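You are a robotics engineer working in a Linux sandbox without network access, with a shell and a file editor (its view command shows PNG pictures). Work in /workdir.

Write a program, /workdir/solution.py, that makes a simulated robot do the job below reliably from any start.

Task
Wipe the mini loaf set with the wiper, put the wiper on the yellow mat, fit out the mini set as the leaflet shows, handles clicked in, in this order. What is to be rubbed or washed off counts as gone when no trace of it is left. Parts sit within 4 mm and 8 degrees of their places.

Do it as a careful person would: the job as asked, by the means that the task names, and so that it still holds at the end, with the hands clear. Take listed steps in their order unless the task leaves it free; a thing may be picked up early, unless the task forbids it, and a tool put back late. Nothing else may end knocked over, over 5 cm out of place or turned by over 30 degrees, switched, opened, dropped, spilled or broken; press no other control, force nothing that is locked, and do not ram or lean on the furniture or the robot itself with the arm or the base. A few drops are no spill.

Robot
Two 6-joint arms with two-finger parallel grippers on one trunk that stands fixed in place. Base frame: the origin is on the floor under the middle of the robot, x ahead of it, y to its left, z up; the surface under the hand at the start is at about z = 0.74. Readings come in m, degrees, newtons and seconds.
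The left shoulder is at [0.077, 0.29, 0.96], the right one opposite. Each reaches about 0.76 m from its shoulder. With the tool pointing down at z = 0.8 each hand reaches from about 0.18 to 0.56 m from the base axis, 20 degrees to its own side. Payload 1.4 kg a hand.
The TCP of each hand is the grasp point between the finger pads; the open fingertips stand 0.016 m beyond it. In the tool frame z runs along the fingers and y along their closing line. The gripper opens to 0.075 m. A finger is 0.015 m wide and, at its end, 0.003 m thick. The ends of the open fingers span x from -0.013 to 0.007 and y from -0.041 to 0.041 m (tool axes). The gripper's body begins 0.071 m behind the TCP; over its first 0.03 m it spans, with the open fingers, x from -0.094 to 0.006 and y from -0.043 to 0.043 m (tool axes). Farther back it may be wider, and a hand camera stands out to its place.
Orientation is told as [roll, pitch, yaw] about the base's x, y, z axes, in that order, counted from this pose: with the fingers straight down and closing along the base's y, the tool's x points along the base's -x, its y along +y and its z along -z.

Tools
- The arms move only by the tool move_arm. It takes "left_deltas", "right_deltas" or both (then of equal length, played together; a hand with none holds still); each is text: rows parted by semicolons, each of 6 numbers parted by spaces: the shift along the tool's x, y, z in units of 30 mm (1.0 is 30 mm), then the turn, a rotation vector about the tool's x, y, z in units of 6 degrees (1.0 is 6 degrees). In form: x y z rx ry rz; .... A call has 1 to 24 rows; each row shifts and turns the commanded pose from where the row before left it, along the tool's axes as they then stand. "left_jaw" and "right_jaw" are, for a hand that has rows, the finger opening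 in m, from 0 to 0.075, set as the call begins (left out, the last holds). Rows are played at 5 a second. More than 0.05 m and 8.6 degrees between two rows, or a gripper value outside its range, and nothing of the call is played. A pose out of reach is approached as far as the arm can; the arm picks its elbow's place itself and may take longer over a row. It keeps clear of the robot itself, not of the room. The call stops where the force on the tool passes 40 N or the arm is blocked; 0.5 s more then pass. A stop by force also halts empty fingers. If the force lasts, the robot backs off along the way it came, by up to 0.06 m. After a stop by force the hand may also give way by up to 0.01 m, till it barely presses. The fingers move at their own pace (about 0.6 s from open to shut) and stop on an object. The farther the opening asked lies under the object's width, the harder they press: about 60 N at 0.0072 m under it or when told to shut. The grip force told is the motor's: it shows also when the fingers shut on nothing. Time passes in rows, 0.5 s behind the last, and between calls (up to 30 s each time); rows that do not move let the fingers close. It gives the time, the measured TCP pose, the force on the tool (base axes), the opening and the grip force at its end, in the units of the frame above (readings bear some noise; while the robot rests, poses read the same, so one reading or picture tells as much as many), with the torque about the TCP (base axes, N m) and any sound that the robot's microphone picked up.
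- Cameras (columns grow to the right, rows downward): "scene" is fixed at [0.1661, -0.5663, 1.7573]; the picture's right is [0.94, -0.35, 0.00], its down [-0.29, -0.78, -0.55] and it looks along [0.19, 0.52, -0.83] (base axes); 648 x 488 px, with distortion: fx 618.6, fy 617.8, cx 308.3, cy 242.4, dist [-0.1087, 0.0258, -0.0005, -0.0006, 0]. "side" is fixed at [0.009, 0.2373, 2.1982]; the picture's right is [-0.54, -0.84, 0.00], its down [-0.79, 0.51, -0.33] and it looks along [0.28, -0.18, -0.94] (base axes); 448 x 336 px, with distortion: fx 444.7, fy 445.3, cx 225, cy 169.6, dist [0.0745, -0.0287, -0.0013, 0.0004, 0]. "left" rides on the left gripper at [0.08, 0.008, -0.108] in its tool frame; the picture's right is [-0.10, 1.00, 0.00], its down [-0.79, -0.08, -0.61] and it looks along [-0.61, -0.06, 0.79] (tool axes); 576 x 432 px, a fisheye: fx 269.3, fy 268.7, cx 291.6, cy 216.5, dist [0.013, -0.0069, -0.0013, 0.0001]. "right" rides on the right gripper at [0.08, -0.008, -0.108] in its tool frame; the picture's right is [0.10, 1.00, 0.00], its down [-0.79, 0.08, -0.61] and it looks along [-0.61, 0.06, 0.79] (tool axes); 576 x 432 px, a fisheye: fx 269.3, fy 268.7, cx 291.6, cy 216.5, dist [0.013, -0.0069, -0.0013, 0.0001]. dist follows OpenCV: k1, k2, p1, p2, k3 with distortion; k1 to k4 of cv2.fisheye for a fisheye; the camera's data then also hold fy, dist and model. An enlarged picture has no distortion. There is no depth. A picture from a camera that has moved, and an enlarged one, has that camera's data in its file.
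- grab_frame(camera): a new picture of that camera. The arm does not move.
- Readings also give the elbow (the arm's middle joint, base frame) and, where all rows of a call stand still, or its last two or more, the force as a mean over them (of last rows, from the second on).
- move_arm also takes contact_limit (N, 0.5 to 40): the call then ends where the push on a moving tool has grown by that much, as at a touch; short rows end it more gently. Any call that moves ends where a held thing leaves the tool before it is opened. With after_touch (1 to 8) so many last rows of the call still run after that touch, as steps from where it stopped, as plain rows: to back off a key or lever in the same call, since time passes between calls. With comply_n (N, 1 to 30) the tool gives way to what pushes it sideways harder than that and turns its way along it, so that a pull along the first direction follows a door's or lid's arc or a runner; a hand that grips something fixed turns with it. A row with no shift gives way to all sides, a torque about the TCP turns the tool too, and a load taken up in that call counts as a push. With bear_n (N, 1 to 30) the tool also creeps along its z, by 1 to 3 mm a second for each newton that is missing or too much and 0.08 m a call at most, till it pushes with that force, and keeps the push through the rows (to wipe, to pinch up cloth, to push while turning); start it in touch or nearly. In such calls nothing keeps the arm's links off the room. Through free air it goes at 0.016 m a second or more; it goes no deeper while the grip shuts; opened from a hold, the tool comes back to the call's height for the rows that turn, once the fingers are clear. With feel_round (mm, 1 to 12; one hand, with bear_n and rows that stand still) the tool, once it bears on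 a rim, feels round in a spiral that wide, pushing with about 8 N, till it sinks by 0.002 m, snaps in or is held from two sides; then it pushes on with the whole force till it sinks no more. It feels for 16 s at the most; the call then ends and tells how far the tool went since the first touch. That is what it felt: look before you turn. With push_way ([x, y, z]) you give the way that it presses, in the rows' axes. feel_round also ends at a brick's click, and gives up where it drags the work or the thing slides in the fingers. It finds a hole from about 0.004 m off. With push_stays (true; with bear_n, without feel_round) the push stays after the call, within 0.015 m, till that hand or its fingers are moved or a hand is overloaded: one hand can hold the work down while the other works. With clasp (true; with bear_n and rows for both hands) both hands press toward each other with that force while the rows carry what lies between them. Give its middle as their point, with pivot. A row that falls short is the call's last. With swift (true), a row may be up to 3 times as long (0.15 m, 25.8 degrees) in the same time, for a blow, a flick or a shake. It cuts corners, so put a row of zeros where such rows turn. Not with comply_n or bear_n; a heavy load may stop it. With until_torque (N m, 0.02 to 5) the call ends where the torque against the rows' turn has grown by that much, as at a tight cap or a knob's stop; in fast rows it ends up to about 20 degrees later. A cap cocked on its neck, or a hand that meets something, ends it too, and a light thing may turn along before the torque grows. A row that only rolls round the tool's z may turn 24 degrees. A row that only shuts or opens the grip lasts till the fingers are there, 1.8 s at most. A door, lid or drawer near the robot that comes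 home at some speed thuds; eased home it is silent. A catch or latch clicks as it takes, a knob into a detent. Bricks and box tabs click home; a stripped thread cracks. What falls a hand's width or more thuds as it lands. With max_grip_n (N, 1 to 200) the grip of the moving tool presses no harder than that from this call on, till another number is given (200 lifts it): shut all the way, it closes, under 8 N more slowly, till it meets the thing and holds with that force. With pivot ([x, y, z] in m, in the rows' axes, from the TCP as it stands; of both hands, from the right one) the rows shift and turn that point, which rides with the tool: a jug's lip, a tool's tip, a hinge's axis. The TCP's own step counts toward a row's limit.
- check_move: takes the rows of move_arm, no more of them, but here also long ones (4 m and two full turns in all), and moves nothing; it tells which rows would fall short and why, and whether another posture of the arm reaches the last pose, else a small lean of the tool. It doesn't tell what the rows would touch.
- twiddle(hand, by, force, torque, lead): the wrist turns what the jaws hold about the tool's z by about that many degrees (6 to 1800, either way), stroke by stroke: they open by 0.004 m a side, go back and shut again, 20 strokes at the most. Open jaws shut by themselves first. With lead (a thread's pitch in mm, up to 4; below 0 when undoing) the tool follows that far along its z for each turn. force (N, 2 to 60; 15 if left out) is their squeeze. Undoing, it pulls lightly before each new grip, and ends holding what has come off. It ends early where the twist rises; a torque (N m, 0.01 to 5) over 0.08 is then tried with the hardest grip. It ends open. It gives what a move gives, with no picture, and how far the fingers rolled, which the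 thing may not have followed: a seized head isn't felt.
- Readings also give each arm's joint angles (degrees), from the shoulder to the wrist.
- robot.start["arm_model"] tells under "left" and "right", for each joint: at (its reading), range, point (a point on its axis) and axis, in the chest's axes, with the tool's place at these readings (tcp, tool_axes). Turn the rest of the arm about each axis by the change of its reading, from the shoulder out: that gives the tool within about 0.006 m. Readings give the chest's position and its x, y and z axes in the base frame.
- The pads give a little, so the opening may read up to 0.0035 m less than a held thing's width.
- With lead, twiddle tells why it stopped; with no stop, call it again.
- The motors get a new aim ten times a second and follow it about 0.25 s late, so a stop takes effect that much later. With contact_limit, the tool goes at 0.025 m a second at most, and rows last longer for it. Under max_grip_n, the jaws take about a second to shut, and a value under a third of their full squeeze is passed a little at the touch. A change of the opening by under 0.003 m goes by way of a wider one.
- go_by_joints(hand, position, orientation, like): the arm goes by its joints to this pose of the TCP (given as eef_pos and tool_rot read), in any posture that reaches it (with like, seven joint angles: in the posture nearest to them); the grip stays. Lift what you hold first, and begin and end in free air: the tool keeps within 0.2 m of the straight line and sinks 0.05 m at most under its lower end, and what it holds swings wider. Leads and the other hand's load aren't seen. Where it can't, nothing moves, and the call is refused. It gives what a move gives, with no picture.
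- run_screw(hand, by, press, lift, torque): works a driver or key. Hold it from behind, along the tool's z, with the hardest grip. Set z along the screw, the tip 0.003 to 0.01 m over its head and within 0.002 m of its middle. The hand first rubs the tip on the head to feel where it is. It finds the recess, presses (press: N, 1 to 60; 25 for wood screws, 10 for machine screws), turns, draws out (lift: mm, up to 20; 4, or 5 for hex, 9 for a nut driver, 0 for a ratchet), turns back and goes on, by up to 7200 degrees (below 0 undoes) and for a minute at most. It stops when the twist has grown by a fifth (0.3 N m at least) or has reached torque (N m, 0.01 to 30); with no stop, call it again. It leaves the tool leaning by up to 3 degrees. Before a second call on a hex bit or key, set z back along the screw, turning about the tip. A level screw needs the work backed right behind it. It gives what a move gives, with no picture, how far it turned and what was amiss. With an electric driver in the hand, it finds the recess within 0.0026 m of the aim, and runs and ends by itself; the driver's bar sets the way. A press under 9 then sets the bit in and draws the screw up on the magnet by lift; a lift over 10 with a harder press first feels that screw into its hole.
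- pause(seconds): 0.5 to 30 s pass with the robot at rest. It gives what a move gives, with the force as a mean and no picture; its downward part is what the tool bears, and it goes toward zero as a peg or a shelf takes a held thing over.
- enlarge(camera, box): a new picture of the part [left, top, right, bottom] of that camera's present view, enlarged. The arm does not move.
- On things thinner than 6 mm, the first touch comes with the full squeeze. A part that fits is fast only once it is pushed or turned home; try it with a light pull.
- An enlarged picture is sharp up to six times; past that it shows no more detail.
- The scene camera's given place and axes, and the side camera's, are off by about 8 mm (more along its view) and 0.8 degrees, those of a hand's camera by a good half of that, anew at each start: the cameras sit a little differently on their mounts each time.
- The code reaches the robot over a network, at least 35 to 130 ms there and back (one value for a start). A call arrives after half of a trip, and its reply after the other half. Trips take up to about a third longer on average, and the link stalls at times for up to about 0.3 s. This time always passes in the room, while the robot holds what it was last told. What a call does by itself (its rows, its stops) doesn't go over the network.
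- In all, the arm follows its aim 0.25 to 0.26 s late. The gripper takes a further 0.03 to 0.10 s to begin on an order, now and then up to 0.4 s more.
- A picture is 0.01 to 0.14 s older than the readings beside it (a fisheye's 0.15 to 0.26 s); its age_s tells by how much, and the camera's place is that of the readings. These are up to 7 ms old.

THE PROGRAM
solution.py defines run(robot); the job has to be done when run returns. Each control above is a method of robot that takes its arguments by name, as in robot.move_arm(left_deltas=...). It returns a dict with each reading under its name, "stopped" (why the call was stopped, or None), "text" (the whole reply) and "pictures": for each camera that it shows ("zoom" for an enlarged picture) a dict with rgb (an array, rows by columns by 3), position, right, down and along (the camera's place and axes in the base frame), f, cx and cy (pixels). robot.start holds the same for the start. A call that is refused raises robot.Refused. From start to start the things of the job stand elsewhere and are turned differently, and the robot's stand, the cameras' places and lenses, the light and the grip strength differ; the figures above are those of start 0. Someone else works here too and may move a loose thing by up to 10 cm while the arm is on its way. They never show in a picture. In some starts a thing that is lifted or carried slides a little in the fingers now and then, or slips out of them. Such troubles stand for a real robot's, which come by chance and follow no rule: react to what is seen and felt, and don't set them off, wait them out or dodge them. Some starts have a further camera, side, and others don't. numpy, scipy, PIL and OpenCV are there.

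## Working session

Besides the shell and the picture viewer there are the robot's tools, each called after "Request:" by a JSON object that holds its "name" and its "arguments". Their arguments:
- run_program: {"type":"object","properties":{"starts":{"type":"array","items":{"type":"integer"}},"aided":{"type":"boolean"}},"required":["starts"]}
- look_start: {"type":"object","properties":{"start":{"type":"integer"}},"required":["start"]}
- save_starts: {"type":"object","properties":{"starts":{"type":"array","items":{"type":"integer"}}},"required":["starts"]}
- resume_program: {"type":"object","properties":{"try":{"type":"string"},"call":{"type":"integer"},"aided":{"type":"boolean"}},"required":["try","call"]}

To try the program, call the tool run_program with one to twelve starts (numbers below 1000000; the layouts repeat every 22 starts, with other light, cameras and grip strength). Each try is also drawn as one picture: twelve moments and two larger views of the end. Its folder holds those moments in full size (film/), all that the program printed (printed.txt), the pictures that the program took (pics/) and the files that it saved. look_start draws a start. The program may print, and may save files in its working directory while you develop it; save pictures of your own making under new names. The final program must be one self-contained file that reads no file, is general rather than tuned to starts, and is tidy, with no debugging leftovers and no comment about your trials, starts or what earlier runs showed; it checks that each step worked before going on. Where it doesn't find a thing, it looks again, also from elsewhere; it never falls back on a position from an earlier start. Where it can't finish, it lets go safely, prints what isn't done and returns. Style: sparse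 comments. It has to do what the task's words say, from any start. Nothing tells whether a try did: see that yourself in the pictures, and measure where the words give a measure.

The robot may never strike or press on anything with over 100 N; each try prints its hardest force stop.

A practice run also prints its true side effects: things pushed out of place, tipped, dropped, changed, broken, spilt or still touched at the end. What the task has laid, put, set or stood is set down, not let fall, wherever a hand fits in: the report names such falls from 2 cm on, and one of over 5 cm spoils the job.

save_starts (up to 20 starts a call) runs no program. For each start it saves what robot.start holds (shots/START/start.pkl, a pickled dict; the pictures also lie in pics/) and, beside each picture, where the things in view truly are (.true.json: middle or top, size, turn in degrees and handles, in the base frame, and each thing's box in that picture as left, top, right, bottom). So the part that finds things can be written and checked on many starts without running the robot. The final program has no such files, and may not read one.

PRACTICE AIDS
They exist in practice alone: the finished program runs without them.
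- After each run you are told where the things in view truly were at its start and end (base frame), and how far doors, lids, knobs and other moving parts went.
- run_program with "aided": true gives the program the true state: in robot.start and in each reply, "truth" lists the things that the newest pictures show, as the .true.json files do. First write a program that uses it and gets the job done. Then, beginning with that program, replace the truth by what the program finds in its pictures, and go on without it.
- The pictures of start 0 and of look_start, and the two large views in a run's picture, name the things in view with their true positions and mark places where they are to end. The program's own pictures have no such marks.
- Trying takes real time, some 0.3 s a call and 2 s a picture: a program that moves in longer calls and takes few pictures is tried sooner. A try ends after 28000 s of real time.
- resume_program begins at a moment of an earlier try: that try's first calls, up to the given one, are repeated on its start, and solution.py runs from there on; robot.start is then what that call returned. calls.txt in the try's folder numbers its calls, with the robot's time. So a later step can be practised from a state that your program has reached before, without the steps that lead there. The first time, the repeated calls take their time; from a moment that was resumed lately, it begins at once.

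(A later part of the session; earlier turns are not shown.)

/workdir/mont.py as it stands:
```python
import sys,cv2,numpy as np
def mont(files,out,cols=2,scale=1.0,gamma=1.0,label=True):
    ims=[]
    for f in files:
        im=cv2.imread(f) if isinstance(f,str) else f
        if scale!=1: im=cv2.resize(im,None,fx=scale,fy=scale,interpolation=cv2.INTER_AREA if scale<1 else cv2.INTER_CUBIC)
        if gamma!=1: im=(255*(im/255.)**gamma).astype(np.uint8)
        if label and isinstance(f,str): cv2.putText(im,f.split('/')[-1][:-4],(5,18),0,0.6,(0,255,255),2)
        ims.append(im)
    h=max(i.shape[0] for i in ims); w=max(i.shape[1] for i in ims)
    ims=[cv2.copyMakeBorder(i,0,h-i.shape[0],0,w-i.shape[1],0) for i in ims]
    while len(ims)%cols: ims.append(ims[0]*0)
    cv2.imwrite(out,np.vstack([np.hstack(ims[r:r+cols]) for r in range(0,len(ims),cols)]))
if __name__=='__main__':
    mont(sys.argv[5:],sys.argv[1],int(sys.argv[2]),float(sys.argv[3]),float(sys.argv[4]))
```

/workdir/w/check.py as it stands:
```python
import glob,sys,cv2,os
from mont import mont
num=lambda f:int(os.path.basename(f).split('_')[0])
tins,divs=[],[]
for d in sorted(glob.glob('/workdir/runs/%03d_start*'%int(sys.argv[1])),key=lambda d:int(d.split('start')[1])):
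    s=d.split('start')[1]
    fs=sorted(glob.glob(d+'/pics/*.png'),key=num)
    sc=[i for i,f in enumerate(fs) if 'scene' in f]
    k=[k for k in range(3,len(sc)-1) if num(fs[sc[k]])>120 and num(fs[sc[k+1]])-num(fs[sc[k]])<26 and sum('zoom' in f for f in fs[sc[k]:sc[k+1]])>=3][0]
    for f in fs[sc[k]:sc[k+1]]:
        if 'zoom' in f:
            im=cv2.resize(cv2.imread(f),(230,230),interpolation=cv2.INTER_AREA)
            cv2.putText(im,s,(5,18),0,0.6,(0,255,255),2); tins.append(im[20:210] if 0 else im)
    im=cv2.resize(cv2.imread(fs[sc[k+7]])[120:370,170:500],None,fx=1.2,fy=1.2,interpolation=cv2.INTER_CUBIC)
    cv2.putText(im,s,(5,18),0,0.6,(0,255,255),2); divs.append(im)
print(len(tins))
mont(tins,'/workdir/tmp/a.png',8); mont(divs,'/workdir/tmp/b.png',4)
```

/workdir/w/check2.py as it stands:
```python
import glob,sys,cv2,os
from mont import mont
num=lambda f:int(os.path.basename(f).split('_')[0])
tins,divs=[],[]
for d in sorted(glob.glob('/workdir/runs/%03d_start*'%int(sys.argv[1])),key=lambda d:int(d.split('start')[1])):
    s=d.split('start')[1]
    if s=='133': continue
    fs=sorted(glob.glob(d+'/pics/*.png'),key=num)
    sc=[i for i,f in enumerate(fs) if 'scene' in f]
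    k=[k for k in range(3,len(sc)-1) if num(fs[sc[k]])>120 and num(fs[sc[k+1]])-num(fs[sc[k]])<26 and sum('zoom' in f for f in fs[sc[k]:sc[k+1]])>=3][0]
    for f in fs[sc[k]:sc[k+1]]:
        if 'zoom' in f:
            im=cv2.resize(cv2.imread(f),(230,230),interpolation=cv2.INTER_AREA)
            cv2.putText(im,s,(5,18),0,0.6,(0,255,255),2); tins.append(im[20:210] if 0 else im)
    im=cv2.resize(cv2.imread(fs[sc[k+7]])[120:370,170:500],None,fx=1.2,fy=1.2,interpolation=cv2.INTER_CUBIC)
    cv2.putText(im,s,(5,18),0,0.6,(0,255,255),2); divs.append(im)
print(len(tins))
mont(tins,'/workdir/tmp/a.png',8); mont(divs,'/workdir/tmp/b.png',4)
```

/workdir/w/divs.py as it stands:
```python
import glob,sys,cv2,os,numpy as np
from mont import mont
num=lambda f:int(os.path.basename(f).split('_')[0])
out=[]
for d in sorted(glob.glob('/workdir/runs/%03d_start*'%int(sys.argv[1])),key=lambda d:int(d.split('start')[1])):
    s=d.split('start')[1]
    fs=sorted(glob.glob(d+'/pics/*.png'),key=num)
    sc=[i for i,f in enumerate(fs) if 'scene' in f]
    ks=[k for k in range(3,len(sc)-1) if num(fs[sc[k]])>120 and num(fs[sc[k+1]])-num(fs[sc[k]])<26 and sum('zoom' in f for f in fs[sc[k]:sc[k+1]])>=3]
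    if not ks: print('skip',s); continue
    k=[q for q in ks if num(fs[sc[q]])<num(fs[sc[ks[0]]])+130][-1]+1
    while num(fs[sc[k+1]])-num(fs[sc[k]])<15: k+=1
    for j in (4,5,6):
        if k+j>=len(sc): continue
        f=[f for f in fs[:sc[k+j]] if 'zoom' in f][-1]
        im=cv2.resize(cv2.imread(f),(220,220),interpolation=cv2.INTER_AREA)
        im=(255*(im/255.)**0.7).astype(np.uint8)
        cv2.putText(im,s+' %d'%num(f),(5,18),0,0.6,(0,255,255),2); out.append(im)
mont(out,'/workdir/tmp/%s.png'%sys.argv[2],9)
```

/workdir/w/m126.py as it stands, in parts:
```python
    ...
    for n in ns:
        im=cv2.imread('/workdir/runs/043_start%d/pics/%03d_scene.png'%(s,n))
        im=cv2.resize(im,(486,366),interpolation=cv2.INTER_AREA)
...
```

Request:
{"name": "run_program", "arguments": {"starts": [128,129,130,131,132,133,134,135,136,137,138,148]}}

```text
start 128: the program ran to its end; ended at 925 s after 608 calls; force stops 0; side effects: none; picture: runs/045_start128/film.png
truly, at the start (base frame, m): wiper middle [0.384, -0.266, 0.751]; mini loaf set middle [0.54, 0.01, 0.772], turned -90.0 degrees; yellow mat top [0.385, -0.268, 0.744], turned -90.0 degrees; pierced false floor middle [0.361, 0.114, 0.752], turned -84.0 degrees; tin divider middle [0.522, -0.224, 0.764], turned -90.0 degrees; mini sliding lid middle [0.327, 0.258, 0.755], turned 175.0 degrees; pierced false floor middle [0.349, 0.023, 0.752], turned -95.0 degrees; tin divider middle [0.56, -0.224, 0.764], turned -90.0 degrees; mini sliding lid middle [0.465, 0.285, 0.755], turned 179.0 degrees; pierced false floor middle [0.344, -0.08, 0.752], turned -97.0 degrees; tin divider middle [0.598, -0.224, 0.764], turned -90.0 degrees; mini sliding lid middle [0.59, 0.284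, 0.755], turned -175.0 degrees; carrying handle middle [0.56, -0.294, 0.778], turned -90.0 degrees; carrying handle middle [0.56, -0.336, 0.778], turned -90.0 degrees; five-hole plate middle [0.385, -0.485, 0.748], turned -65.0 degrees; red spacer middle [0.325, -0.615, 0.752], turned 180.0 degrees
truly, at the end (base frame, m): wiper middle [0.399, -0.274, 0.753]; mini loaf set middle [0.541, 0.011, 0.772], turned -90.0 degrees; yellow mat top [0.385, -0.268, 0.744], turned -90.0 degrees; pierced false floor middle [0.541, -0.087, 0.76], turned -90.0 degrees; tin divider middle [0.543, 0.11, 0.775], turned -90.0 degrees; mini sliding lid middle [0.541, 0.11, 0.805], turned -90.0 degrees; pierced false floor middle [0.544, 0.011, 0.76], turned -90.0 degrees; tin divider middle [0.543, 0.012, 0.775], turned -90.0 degrees; mini sliding lid middle [0.541, 0.012, 0.805], turned -90.0 degrees; pierced false floor middle [0.544, 0.11, 0.76], turned -90.0 degrees; tin divider middle [0.542, -0.087, 0.775], turned -90.0 degrees; mini sliding lid middle [0.54, -0.086, 0.805], turned -90.0 degrees; carrying handle middle [0.541, -0.141, 0.798], turned -90.0 degrees; carrying handle middle [0.542, 0.163, 0.798], turned -90.0 degrees; red spacer middle [0.325, -0.615, 0.752], turned 180.0 degrees; five-hole plate middle [0.385, -0.485, 0.748], turned -65.0 degrees

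start 129: the program ran to its end; ended at 959 s after 649 calls; force stops 0; side effects: none; picture: runs/045_start129/film.png
truly, at the start (base frame, m): wiper middle [0.384, -0.216, 0.751]; mini loaf set middle [0.54, 0.06, 0.772], turned -90.0 degrees; yellow mat top [0.385, -0.218, 0.744], turned -90.0 degrees; pierced false floor middle [0.352, 0.168, 0.752], turned -79.0 degrees; tin divider middle [0.522, -0.174, 0.764], turned -90.0 degrees; mini sliding lid middle [0.335, 0.314, 0.755], turned -169.0 degrees; pierced false floor middle [0.352, 0.077, 0.752], turned 88.0 degrees; tin divider middle [0.56, -0.174, 0.764], turned -90.0 degrees; mini sliding lid middle [0.47, 0.348, 0.755], turned -177.0 degrees; pierced false floor middle [0.354, -0.024, 0.752], turned -102.0 degrees; tin divider middle [0.598, -0.174, 0.764], turned -90.0 degrees; mini sliding lid middle [0.66, 0.38, 0.755], turned 88.0 degrees; carrying handle middle [0.56, -0.244, 0.778], turned -90.0 degrees; carrying handle middle [0.56, -0.286, 0.778], turned -90.0 degrees; red spacer middle [0.325, -0.565, 0.752], turned 180.0 degrees; five-hole plate middle [0.385, -0.435, 0.748], turned -65.0 degrees
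truly, at the end (base frame, m): wiper middle [0.376, -0.222, 0.761]; mini loaf set middle [0.541, 0.06, 0.772], turned -90.0 degrees; yellow mat top [0.385, -0.218, 0.744], turned -90.0 degrees; pierced false floor middle [0.54, -0.037, 0.76], turned -90.0 degrees; tin divider middle [0.542, 0.158, 0.775], turned -90.0 degrees; mini sliding lid middle [0.54, 0.158, 0.805], turned -90.0 degrees; pierced false floor middle [0.542, 0.061, 0.76], turned 90.0 degrees; tin divider middle [0.541, 0.061, 0.775], turned -90.0 degrees; mini sliding lid middle [0.54, 0.059, 0.805], turned -90.0 degrees; pierced false floor middle [0.543, 0.157, 0.76], turned -90.0 degrees; tin divider middle [0.539, -0.037, 0.775], turned -90.0 degrees; mini sliding lid middle [0.541, -0.039, 0.805], turned -90.0 degrees; carrying handle middle [0.542, -0.092, 0.798], turned -90.0 degrees; carrying handle middle [0.541, 0.212, 0.798], turned -90.0 degrees; red spacer middle [0.325, -0.565, 0.752], turned 180.0 degrees; five-hole plate middle [0.385, -0.435, 0.748], turned -65.0 degrees

start 130: the program ran to its end; ended at 1084 s after 770 calls; force stops 0; side effects: none; picture: runs/045_start130/film.png
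truly, at the start (base frame, m): wiper middle [0.384, -0.316, 0.751]; mini loaf set middle [0.54, -0.04, 0.772], turned -90.0 degrees; yellow mat top [0.385, -0.318, 0.744], turned -90.0 degrees; pierced false floor middle [0.339, 0.084, 0.752], turned -87.0 degrees; tin divider middle [0.522, -0.274, 0.764], turned -90.0 degrees; mini sliding lid middle [0.327, 0.221, 0.755], turned -175.0 degrees; pierced false floor middle [0.354, -0.025, 0.752], turned -88.0 degrees; tin divider middle [0.56, -0.274, 0.764], turned -90.0 degrees; mini sliding lid middle [0.487, 0.222, 0.755], turned -175.0 degrees; pierced false floor middle [0.396, -0.158, 0.754], turned 18.0 degrees; tin divider middle [0.598, -0.274, 0.764], turned -90.0 degrees; mini sliding lid middle [0.657, 0.273, 0.755], turned 70.0 degrees; carrying handle middle [0.56, -0.344, 0.778], turned -90.0 degrees; carrying handle middle [0.56, -0.386, 0.778], turned -90.0 degrees; five-hole plate middle [0.385, -0.535, 0.748], turned -65.0 degrees; red spacer middle [0.325, -0.665, 0.752], turned 180.0 degrees
truly, at the end (base frame, m): wiper middle [0.37, -0.293, 0.758]; mini loaf set middle [0.541, -0.038, 0.772], turned -90.0 degrees; yellow mat top [0.385, -0.318, 0.744], turned -90.0 degrees; pierced false floor middle [0.542, 0.059, 0.76], turned -90.0 degrees; tin divider middle [0.542, 0.06, 0.775], turned -90.0 degrees; mini sliding lid middle [0.54, -0.038, 0.805], turned -90.0 degrees; pierced false floor middle [0.543, -0.037, 0.76], turned -90.0 degrees; tin divider middle [0.542, -0.037, 0.775], turned -90.0 degrees; mini sliding lid middle [0.54, 0.06, 0.805], turned -90.0 degrees; pierced false floor middle [0.541, -0.136, 0.76], turned 90.0 degrees; tin divider middle [0.541, -0.136, 0.775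], turned -90.0 degrees; mini sliding lid middle [0.54, -0.136, 0.805], turned -90.0 degrees; carrying handle middle [0.541, -0.19, 0.798], turned -90.0 degrees; carrying handle middle [0.541, 0.114, 0.798], turned -90.0 degrees; red spacer middle [0.325, -0.665, 0.752], turned 180.0 degrees; five-hole plate middle [0.385, -0.535, 0.748], turned -65.0 degrees

start 131: the program ran to its end; ended at 922 s after 595 calls; force stops 0; side effects: none; picture: runs/045_start131/film.png
truly, at the start (base frame, m): wiper middle [0.384, -0.216, 0.751]; mini loaf set middle [0.54, 0.06, 0.772], turned -90.0 degrees; yellow mat top [0.385, -0.218, 0.744], turned -90.0 degrees; pierced false floor middle [0.341, 0.146, 0.752], turned -87.0 degrees; tin divider middle [0.522, -0.174, 0.764], turned -90.0 degrees; mini sliding lid middle [0.325, 0.342, 0.755], turned 22.0 degrees; pierced false floor middle [0.361, 0.066, 0.752], turned -94.0 degrees; tin divider middle [0.56, -0.174, 0.764], turned -90.0 degrees; mini sliding lid middle [0.455, 0.325, 0.755], turned -178.0 degrees; pierced false floor middle [0.354, -0.069, 0.754], turned -67.0 degrees; tin divider middle [0.598, -0.174, 0.764], turned -90.0 degrees; mini sliding lid middle [0.58, 0.338, 0.755], turned 176.0 degrees; carrying handle middle [0.56, -0.244, 0.778], turned -90.0 degrees; carrying handle middle [0.56, -0.286, 0.778], turned -90.0 degrees; red spacer middle [0.325, -0.565, 0.752], turned 180.0 degrees; five-hole plate middle [0.385, -0.435, 0.748], turned -65.0 degrees
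truly, at the end (base frame, m): wiper middle [0.375, -0.227, 0.755]; mini loaf set middle [0.541, 0.058, 0.772], turned -90.0 degrees; yellow mat top [0.385, -0.218, 0.744], turned -90.0 degrees; pierced false floor middle [0.543, -0.039, 0.76], turned -90.0 degrees; tin divider middle [0.542, 0.155, 0.775], turned -90.0 degrees; mini sliding lid middle [0.541, 0.155, 0.805], turned -90.0 degrees; pierced false floor middle [0.541, 0.059, 0.76], turned -90.0 degrees; tin divider middle [0.541, 0.059, 0.775], turned -90.0 degrees; mini sliding lid middle [0.541, 0.057, 0.805], turned -90.0 degrees; pierced false floor middle [0.543, 0.155, 0.76], turned -90.0 degrees; tin divider middle [0.542, -0.039, 0.775], turned -90.0 degrees; mini sliding lid middle [0.54, -0.04, 0.805], turned -90.0 degrees; carrying handle middle [0.541, -0.094, 0.798], turned -90.0 degrees; carrying handle middle [0.542, 0.21, 0.798], turned -90.0 degrees; red spacer middle [0.325, -0.565, 0.752], turned 180.0 degrees; short silver post middle [0.37, -0.625, 0.771], turned 180.0 degrees

start 132: the program ran to its end; ended at 982 s after 622 calls; force stops 0; side effects: none; picture: runs/045_start132/film.png
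truly, at the start (base frame, m): wiper middle [0.384, -0.266, 0.751]; mini loaf set middle [0.54, 0.01, 0.772], turned -90.0 degrees; yellow mat top [0.385, -0.268, 0.744], turned -90.0 degrees; pierced false floor middle [0.332, 0.114, 0.752], turned -90.0 degrees; tin divider middle [0.522, -0.224, 0.764], turned -90.0 degrees; mini sliding lid middle [0.335, 0.29, 0.755], turned -164.0 degrees; pierced false floor middle [0.342, 0.006, 0.752], turned -101.0 degrees; tin divider middle [0.56, -0.224, 0.764], turned -90.0 degrees; mini sliding lid middle [0.471, 0.281, 0.755], turned 170.0 degrees; pierced false floor middle [0.356, -0.094, 0.752], turned -86.0 degrees; tin divider middle [0.598, -0.224, 0.764], turned -90.0 degrees; mini sliding lid middle [0.647, 0.319, 0.755], turned -114.0 degrees; carrying handle middle [0.56, -0.294, 0.778], turned -90.0 degrees; carrying handle middle [0.56, -0.336, 0.778], turned -90.0 degrees; five-hole plate middle [0.385, -0.485, 0.748], turned -65.0 degrees; red spacer middle [0.325, -0.615, 0.752], turned 180.0 degrees
truly, at the end (base frame, m): wiper middle [0.391, -0.253, 0.757]; mini loaf set middle [0.541, 0.009, 0.772], turned -90.0 degrees; yellow mat top [0.385, -0.268, 0.744], turned -90.0 degrees; pierced false floor middle [0.542, -0.087, 0.76], turned -90.0 degrees; tin divider middle [0.541, 0.106, 0.775], turned -90.0 degrees; mini sliding lid middle [0.54, 0.01, 0.805], turned -90.0 degrees; pierced false floor middle [0.543, 0.008, 0.76], turned -90.0 degrees; tin divider middle [0.544, 0.011, 0.775], turned -90.0 degrees; mini sliding lid middle [0.54, 0.108, 0.805], turned -90.0 degrees; pierced false floor middle [0.542, 0.106, 0.76], turned -90.0 degrees; tin divider middle [0.542, -0.087, 0.775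], turned -90.0 degrees; mini sliding lid middle [0.54, -0.089, 0.805], turned -90.0 degrees; carrying handle middle [0.542, -0.143, 0.798], turned -90.0 degrees; carrying handle middle [0.541, 0.161, 0.798], turned -90.0 degrees; red spacer middle [0.325, -0.615, 0.752], turned 180.0 degrees; five-hole plate middle [0.385, -0.485, 0.748], turned -65.0 degrees

start 133: the program ran to its end; ended at 569 s after 271 calls; force stops 0; side effects: none; picture: runs/045_start133/film.png
truly, at the start (base frame, m): wiper middle [0.384, -0.216, 0.751]; mini loaf set middle [0.54, 0.06, 0.772], turned -90.0 degrees; yellow mat top [0.385, -0.218, 0.744], turned -90.0 degrees; pierced false floor middle [0.354, 0.171, 0.752], turned -86.0 degrees; tin divider middle [0.522, -0.174, 0.764], turned -90.0 degrees; mini sliding lid middle [0.324, 0.307, 0.755], turned -176.0 degrees; pierced false floor middle [0.361, 0.059, 0.752], turned -96.0 degrees; tin divider middle [0.56, -0.174, 0.764], turned -90.0 degrees; mini sliding lid middle [0.452, 0.339, 0.755], turned 179.0 degrees; pierced false floor middle [0.339, -0.039, 0.752], turned -89.0 degrees; tin divider middle [0.598, -0.174, 0.764], turned -90.0 degrees; mini sliding lid middle [0.658, 0.372, 0.755], turned 179.0 degrees; carrying handle middle [0.56, -0.244, 0.778], turned -90.0 degrees; carrying handle middle [0.56, -0.286, 0.778], turned -90.0 degrees; red spacer middle [0.325, -0.565, 0.752], turned 180.0 degrees; five-hole plate middle [0.385, -0.435, 0.748], turned -65.0 degrees
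truly, at the end (base frame, m): wiper middle [0.555, 0.048, 0.779]; mini loaf set middle [0.576, 0.038, 0.78], turned -86.0 degrees; yellow mat top [0.385, -0.218, 0.744], turned -90.0 degrees; pierced false floor middle [0.354, 0.171, 0.752], turned -86.0 degrees; tin divider middle [0.521, -0.175, 0.764], turned -90.0 degrees; mini sliding lid middle [0.324, 0.307, 0.755], turned -176.0 degrees; pierced false floor middle [0.361, 0.059, 0.752], turned -96.0 degrees; tin divider middle [0.561, -0.175, 0.764], turned -90.0 degrees; mini sliding lid middle [0.452, 0.339, 0.755], turned 179.0 degrees; pierced false floor middle [0.339, -0.039, 0.752], turned -89.0 degrees; tin divider middle [0.598, -0.174, 0.764], turned -90.0 degrees; mini sliding lid middle [0.658, 0.372, 0.755], turned 179.0 degrees; carrying handle middle [0.56, -0.244, 0.778], turned -90.0 degrees; carrying handle middle [0.56, -0.286, 0.778], turned -90.0 degrees; red spacer middle [0.325, -0.565, 0.752], turned 180.0 degrees; short silver post middle [0.37, -0.625, 0.771], turned 180.0 degrees
Stopped: the wiper cannot be held. Not done: wiping, and the wiper on the mat; the false floors; the dividers; the lids; the handles; the last check.

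start 134: the program ran to its end; ended at 1034 s after 656 calls; force stops 0; side effects: none; picture: runs/045_start134/film.png
truly, at the start (base frame, m): wiper middle [0.384, -0.216, 0.751]; mini loaf set middle [0.54, 0.06, 0.772], turned -90.0 degrees; yellow mat top [0.385, -0.218, 0.744], turned -90.0 degrees; pierced false floor middle [0.344, 0.151, 0.752], turned -89.0 degrees; tin divider middle [0.522, -0.174, 0.764], turned -90.0 degrees; mini sliding lid middle [0.338, 0.292, 0.755], turned -177.0 degrees; pierced false floor middle [0.36, 0.054, 0.752], turned -100.0 degrees; tin divider middle [0.56, -0.174, 0.764], turned -90.0 degrees; mini sliding lid middle [0.457, 0.331, 0.755], turned -175.0 degrees; pierced false floor middle [0.35, -0.044, 0.752], turned 86.0 degrees; tin divider middle [0.598, -0.174, 0.764], turned -90.0 degrees; mini sliding lid middle [0.709, 0.343, 0.755], turned 80.0 degrees; carrying handle middle [0.56, -0.244, 0.778], turned -90.0 degrees; carrying handle middle [0.56, -0.286, 0.778], turned -90.0 degrees; red spacer middle [0.325, -0.565, 0.752], turned 180.0 degrees; five-hole plate middle [0.385, -0.435, 0.748], turned -65.0 degrees
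truly, at the end (base frame, m): wiper middle [0.379, -0.222, 0.756]; mini loaf set middle [0.541, 0.058, 0.772], turned -90.0 degrees; yellow mat top [0.385, -0.218, 0.744], turned -90.0 degrees; pierced false floor middle [0.543, -0.039, 0.76], turned -91.0 degrees; tin divider middle [0.543, 0.155, 0.775], turned -89.0 degrees; mini sliding lid middle [0.54, 0.058, 0.805], turned -90.0 degrees; pierced false floor middle [0.543, 0.059, 0.76], turned -90.0 degrees; tin divider middle [0.542, 0.058, 0.775], turned -90.0 degrees; mini sliding lid middle [0.54, 0.156, 0.805], turned -90.0 degrees; pierced false floor middle [0.543, 0.156, 0.76], turned 90.0 degrees; tin divider middle [0.543, -0.039, 0.775], turned -91.0 degrees; mini sliding lid middle [0.54, -0.04, 0.805], turned -90.0 degrees; carrying handle middle [0.541, -0.094, 0.798], turned -90.0 degrees; carrying handle middle [0.541, 0.21, 0.798], turned -90.0 degrees; red spacer middle [0.325, -0.565, 0.752], turned 180.0 degrees; short silver post middle [0.37, -0.625, 0.771], turned 180.0 degrees

start 135: the program ran to its end; ended at 895 s after 589 calls; force stops 0; side effects: none; picture: runs/045_start135/film.png
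truly, at the start (base frame, m): wiper middle [0.384, -0.216, 0.751]; mini loaf set middle [0.54, 0.06, 0.772], turned -90.0 degrees; yellow mat top [0.385, -0.218, 0.744], turned -90.0 degrees; pierced false floor middle [0.352, 0.152, 0.752], turned -85.0 degrees; tin divider middle [0.522, -0.174, 0.764], turned -90.0 degrees; mini sliding lid middle [0.328, 0.311, 0.755], turned -15.0 degrees; pierced false floor middle [0.354, 0.051, 0.752], turned -88.0 degrees; tin divider middle [0.56, -0.174, 0.764], turned -90.0 degrees; mini sliding lid middle [0.458, 0.345, 0.755], turned -174.0 degrees; pierced false floor middle [0.354, -0.04, 0.752], turned -83.0 degrees; tin divider middle [0.598, -0.174, 0.764], turned -90.0 degrees; mini sliding lid middle [0.571, 0.331, 0.755], turned 177.0 degrees; carrying handle middle [0.56, -0.244, 0.778], turned -90.0 degrees; carrying handle middle [0.56, -0.286, 0.778], turned -90.0 degrees; red spacer middle [0.325, -0.565, 0.752], turned 180.0 degrees; five-hole plate middle [0.385, -0.435, 0.748], turned -65.0 degrees
truly, at the end (base frame, m): wiper middle [0.359, -0.195, 0.758]; mini loaf set middle [0.541, 0.06, 0.772], turned -90.0 degrees; yellow mat top [0.385, -0.218, 0.744], turned -90.0 degrees; pierced false floor middle [0.543, -0.038, 0.76], turned -90.0 degrees; tin divider middle [0.542, 0.157, 0.775], turned -89.0 degrees; mini sliding lid middle [0.541, 0.158, 0.805], turned -90.0 degrees; pierced false floor middle [0.543, 0.06, 0.76], turned -90.0 degrees; tin divider middle [0.543, 0.06, 0.775], turned -90.0 degrees; mini sliding lid middle [0.541, 0.06, 0.805], turned -90.0 degrees; pierced false floor middle [0.543, 0.158, 0.76], turned -89.0 degrees; tin divider middle [0.544, -0.037, 0.775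], turned -90.0 degrees; mini sliding lid middle [0.541, -0.037, 0.805], turned -90.0 degrees; carrying handle middle [0.542, -0.092, 0.798], turned -90.0 degrees; carrying handle middle [0.541, 0.212, 0.798], turned -90.0 degrees; red spacer middle [0.325, -0.565, 0.752], turned 180.0 degrees; short silver post middle [0.37, -0.625, 0.771], turned 180.0 degrees

start 136: the program ran to its end; ended at 979 s after 615 calls; force stops 0; side effects: none; picture: runs/045_start136/film.png
truly, at the start (base frame, m): wiper middle [0.384, -0.266, 0.751]; mini loaf set middle [0.54, 0.01, 0.772], turned -90.0 degrees; yellow mat top [0.385, -0.268, 0.744], turned -90.0 degrees; pierced false floor middle [0.343, 0.106, 0.752], turned -95.0 degrees; tin divider middle [0.522, -0.224, 0.764], turned -90.0 degrees; mini sliding lid middle [0.342, 0.256, 0.755], turned 174.0 degrees; pierced false floor middle [0.336, 0.023, 0.752], turned -91.0 degrees; tin divider middle [0.56, -0.224, 0.764], turned -90.0 degrees; mini sliding lid middle [0.465, 0.285, 0.755], turned 174.0 degrees; pierced false floor middle [0.352, -0.066, 0.752], turned -87.0 degrees; tin divider middle [0.598, -0.224, 0.764], turned -90.0 degrees; mini sliding lid middle [0.581, 0.284, 0.755], turned -176.0 degrees; carrying handle middle [0.56, -0.294, 0.778], turned -90.0 degrees; carrying handle middle [0.56, -0.336, 0.778], turned -90.0 degrees; five-hole plate middle [0.385, -0.485, 0.748], turned -65.0 degrees; red spacer middle [0.325, -0.615, 0.752], turned 180.0 degrees
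truly, at the end (base frame, m): wiper middle [0.399, -0.265, 0.755]; mini loaf set middle [0.541, 0.011, 0.772], turned -90.0 degrees; yellow mat top [0.385, -0.268, 0.744], turned -90.0 degrees; pierced false floor middle [0.544, -0.086, 0.76], turned -90.0 degrees; tin divider middle [0.541, 0.108, 0.775], turned -90.0 degrees; mini sliding lid middle [0.541, 0.109, 0.805], turned -90.0 degrees; pierced false floor middle [0.544, 0.012, 0.76], turned -90.0 degrees; tin divider middle [0.543, 0.012, 0.775], turned -90.0 degrees; mini sliding lid middle [0.541, 0.012, 0.805], turned -90.0 degrees; pierced false floor middle [0.542, 0.109, 0.76], turned -90.0 degrees; tin divider middle [0.544, -0.086, 0.775], turned -90.0 degrees; mini sliding lid middle [0.541, -0.087, 0.805], turned -90.0 degrees; carrying handle middle [0.541, -0.141, 0.798], turned -90.0 degrees; carrying handle middle [0.542, 0.163, 0.798], turned -90.0 degrees; red spacer middle [0.325, -0.615, 0.752], turned 180.0 degrees; five-hole plate middle [0.385, -0.485, 0.748], turned -65.0 degrees

start 137: the program ran to its end; ended at 921 s after 592 calls; force stops 0; side effects: none; picture: runs/045_start137/film.png
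truly, at the start (base frame, m): wiper middle [0.384, -0.266, 0.751]; mini loaf set middle [0.54, 0.01, 0.772], turned -90.0 degrees; yellow mat top [0.385, -0.268, 0.744], turned -90.0 degrees; pierced false floor middle [0.347, 0.115, 0.752], turned 89.0 degrees; tin divider middle [0.522, -0.224, 0.764], turned -90.0 degrees; mini sliding lid middle [0.343, 0.293, 0.755], turned -173.0 degrees; pierced false floor middle [0.344, 0.038, 0.752], turned -90.0 degrees; tin divider middle [0.56, -0.224, 0.764], turned -90.0 degrees; mini sliding lid middle [0.458, 0.302, 0.755], turned -175.0 degrees; pierced false floor middle [0.357, -0.106, 0.754], turned 58.0 degrees; tin divider middle [0.598, -0.224, 0.764], turned -90.0 degrees; mini sliding lid middle [0.65, 0.269, 0.755], turned 73.0 degrees; carrying handle middle [0.56, -0.294, 0.778], turned -90.0 degrees; carrying handle middle [0.56, -0.336, 0.778], turned -90.0 degrees; five-hole plate middle [0.385, -0.485, 0.748], turned -65.0 degrees; red spacer middle [0.325, -0.615, 0.752], turned 180.0 degrees
truly, at the end (base frame, m): wiper middle [0.396, -0.269, 0.761]; mini loaf set middle [0.541, 0.008, 0.772], turned -90.0 degrees; yellow mat top [0.385, -0.268, 0.744], turned -90.0 degrees; pierced false floor middle [0.541, 0.107, 0.76], turned 91.0 degrees; tin divider middle [0.542, 0.106, 0.775], turned -90.0 degrees; mini sliding lid middle [0.54, 0.107, 0.805], turned -90.0 degrees; pierced false floor middle [0.543, 0.008, 0.76], turned -90.0 degrees; tin divider middle [0.542, 0.009, 0.775], turned -90.0 degrees; mini sliding lid middle [0.54, 0.009, 0.805], turned -90.0 degrees; pierced false floor middle [0.544, -0.089, 0.76], turned 90.0 degrees; tin divider middle [0.544, -0.089, 0.775],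 turned -90.0 degrees; mini sliding lid middle [0.541, -0.09, 0.805], turned -90.0 degrees; carrying handle middle [0.542, -0.144, 0.798], turned -90.0 degrees; carrying handle middle [0.541, 0.16, 0.798], turned -90.0 degrees; red spacer middle [0.325, -0.615, 0.752], turned 180.0 degrees; five-hole plate middle [0.385, -0.485, 0.748], turned -65.0 degrees

start 138: the program ran to its end; ended at 849 s after 559 calls; force stops 0; side effects: none; picture: runs/045_start138/film.png
truly, at the start (base frame, m): wiper middle [0.384, -0.166, 0.751]; mini loaf set middle [0.54, 0.11, 0.772], turned -90.0 degrees; yellow mat top [0.385, -0.168, 0.744], turned -90.0 degrees; pierced false floor middle [0.355, 0.211, 0.752], turned -94.0 degrees; tin divider middle [0.522, -0.124, 0.764], turned -90.0 degrees; mini sliding lid middle [0.335, 0.35, 0.755], turned 169.0 degrees; pierced false floor middle [0.362, 0.118, 0.752], turned -88.0 degrees; tin divider middle [0.56, -0.124, 0.764], turned -90.0 degrees; mini sliding lid middle [0.464, 0.389, 0.755], turned 174.0 degrees; pierced false floor middle [0.346, 0.017, 0.752], turned -92.0 degrees; tin divider middle [0.598, -0.124, 0.764], turned -90.0 degrees; mini sliding lid middle [0.574, 0.386, 0.755], turned -180.0 degrees; carrying handle middle [0.56, -0.194, 0.778], turned -90.0 degrees; carrying handle middle [0.56, -0.236, 0.778], turned -90.0 degrees; red spacer middle [0.325, -0.515, 0.752], turned -180.0 degrees; five-hole plate middle [0.385, -0.385, 0.748], turned -65.0 degrees
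truly, at the end (base frame, m): wiper middle [0.398, -0.161, 0.758]; mini loaf set middle [0.541, 0.109, 0.772], turned -90.0 degrees; yellow mat top [0.385, -0.168, 0.744], turned -90.0 degrees; pierced false floor middle [0.54, 0.01, 0.76], turned -90.0 degrees; tin divider middle [0.542, 0.206, 0.775], turned -88.0 degrees; mini sliding lid middle [0.541, 0.206, 0.805], turned -90.0 degrees; pierced false floor middle [0.541, 0.107, 0.76], turned -90.0 degrees; tin divider middle [0.54, 0.108, 0.775], turned -90.0 degrees; mini sliding lid middle [0.541, 0.109, 0.805], turned -90.0 degrees; pierced false floor middle [0.543, 0.207, 0.76], turned -89.0 degrees; tin divider middle [0.539, 0.01, 0.775], turned -90.0 degrees; mini sliding lid middle [0.541, 0.011, 0.805], turned -90.0 degrees; carrying handle middle [0.542, 0.261, 0.798], turned -90.0 degrees; carrying handle middle [0.541, -0.043, 0.798], turned -90.0 degrees; red spacer middle [0.325, -0.515, 0.752], turned -180.0 degrees; short silver post middle [0.37, -0.575, 0.771], turned -180.0 degrees

start 148: the program ran to its end; ended at 1013 s after 649 calls; force stops 0; side effects: none; picture: runs/045_start148/film.png
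truly, at the start (base frame, m): wiper middle [0.384, -0.266, 0.751]; mini loaf set middle [0.54, 0.01, 0.772], turned -90.0 degrees; yellow mat top [0.385, -0.268, 0.744], turned -90.0 degrees; pierced false floor middle [0.343, 0.129, 0.752], turned -80.0 degrees; tin divider middle [0.522, -0.224, 0.764], turned -90.0 degrees; mini sliding lid middle [0.327, 0.301, 0.755], turned -180.0 degrees; pierced false floor middle [0.355, 0.01, 0.752], turned -89.0 degrees; tin divider middle [0.56, -0.224, 0.764], turned -90.0 degrees; mini sliding lid middle [0.447, 0.289, 0.755], turned -170.0 degrees; pierced false floor middle [0.345, -0.103, 0.752], turned -85.0 degrees; tin divider middle [0.598, -0.224, 0.764], turned -90.0 degrees; mini sliding lid middle [0.653, 0.297, 0.755], turned 79.0 degrees; carrying handle middle [0.56, -0.294, 0.778], turned -90.0 degrees; carrying handle middle [0.56, -0.336, 0.778], turned -90.0 degrees; five-hole plate middle [0.385, -0.485, 0.748], turned -65.0 degrees; red spacer middle [0.325, -0.615, 0.752], turned 180.0 degrees
truly, at the end (base frame, m): wiper middle [0.374, -0.267, 0.755]; mini loaf set middle [0.542, 0.009, 0.772], turned -90.0 degrees; yellow mat top [0.385, -0.268, 0.744], turned -90.0 degrees; pierced false floor middle [0.54, 0.106, 0.76], turned -90.0 degrees; mini sliding lid middle [0.541, 0.009, 0.805], turned -90.0 degrees; pierced false floor middle [0.541, 0.008, 0.76], turned -90.0 degrees; mini sliding lid middle [0.541, 0.107, 0.805], turned -90.0 degrees; pierced false floor middle [0.541, -0.09, 0.76], turned -90.0 degrees; tin divider middle [0.54, -0.089, 0.775], turned -90.0 degrees; mini sliding lid middle [0.54, -0.09, 0.805], turned -90.0 degrees; carrying handle middle [0.541, -0.143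, 0.798], turned -90.0 degrees; carrying handle middle [0.542, 0.161, 0.798], turned -90.0 degrees; red spacer middle [0.325, -0.615, 0.752], turned 180.0 degrees; five-hole plate middle [0.385, -0.485, 0.748], turned -65.0 degrees; short silver post middle [0.37, -0.675, 0.771], turned 180.0 degrees; plain silver cup middle [0.318, -0.85, 0.753], turned 180.0 degrees
```

```bash
cd /workdir; cmp solution.py old/final_045.py && echo same; for d in runs/045_*; do echo "== $d $(cat $d/printed.txt)"; ls $d/pics | grep scene.png | sed 's/_scene.png//' | tr '\n' ' '; echo; done
./py w/divs.py 45 c
sed -e "s/    s=d.split('start')\[1\]/    s=d.split('start')[1]\n    if s=='133': continue/" w/check.py > w/check2.py; ./py w/check2.py 45
```

```text
same
== runs/045_start128 
000 007 040 089 158 175 205 236 265 302 336 372 440 497 565 610 657 
== runs/045_start129 
000 007 038 089 173 190 222 252 281 359 395 460 517 574 624 657 697 
== runs/045_start130 
000 007 044 117 164 181 211 241 269 305 531 566 622 679 751 784 822 
== runs/045_start131 
000 007 038 089 158 175 205 234 263 339 375 419 452 510 567 603 643 
== runs/045_start132 
000 007 042 091 174 191 221 252 282 353 387 420 479 536 594 629 670 
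== runs/045_start133 Stopped: the wiper cannot be held. Not done: wiping, and the wiper on the mat; the false floors; the dividers; the lids; the handles; the last check.
000 007 038 089 191 250 256 262 268 274 280 286 292 298 304 
== runs/045_start134 
000 007 081 129 195 211 220 275 304 333 399 435 471 526 582 629 665 704 
== runs/045_start135 
000 007 038 089 162 178 210 239 269 338 374 409 443 504 560 596 637 
== runs/045_start136 
000 007 040 089 158 175 205 235 264 335 371 420 476 532 588 621 662 
== runs/045_start137 
000 007 039 088 157 174 204 235 264 334 369 404 461 517 565 598 639 
== runs/045_start138 
000 007 039 138 154 184 214 245 281 348 382 415 472 531 568 608 
== runs/045_start148 
000 007 040 089 160 177 206 237 260 296 366 400 436 506 576 623 657 699 
skip 133
33
```

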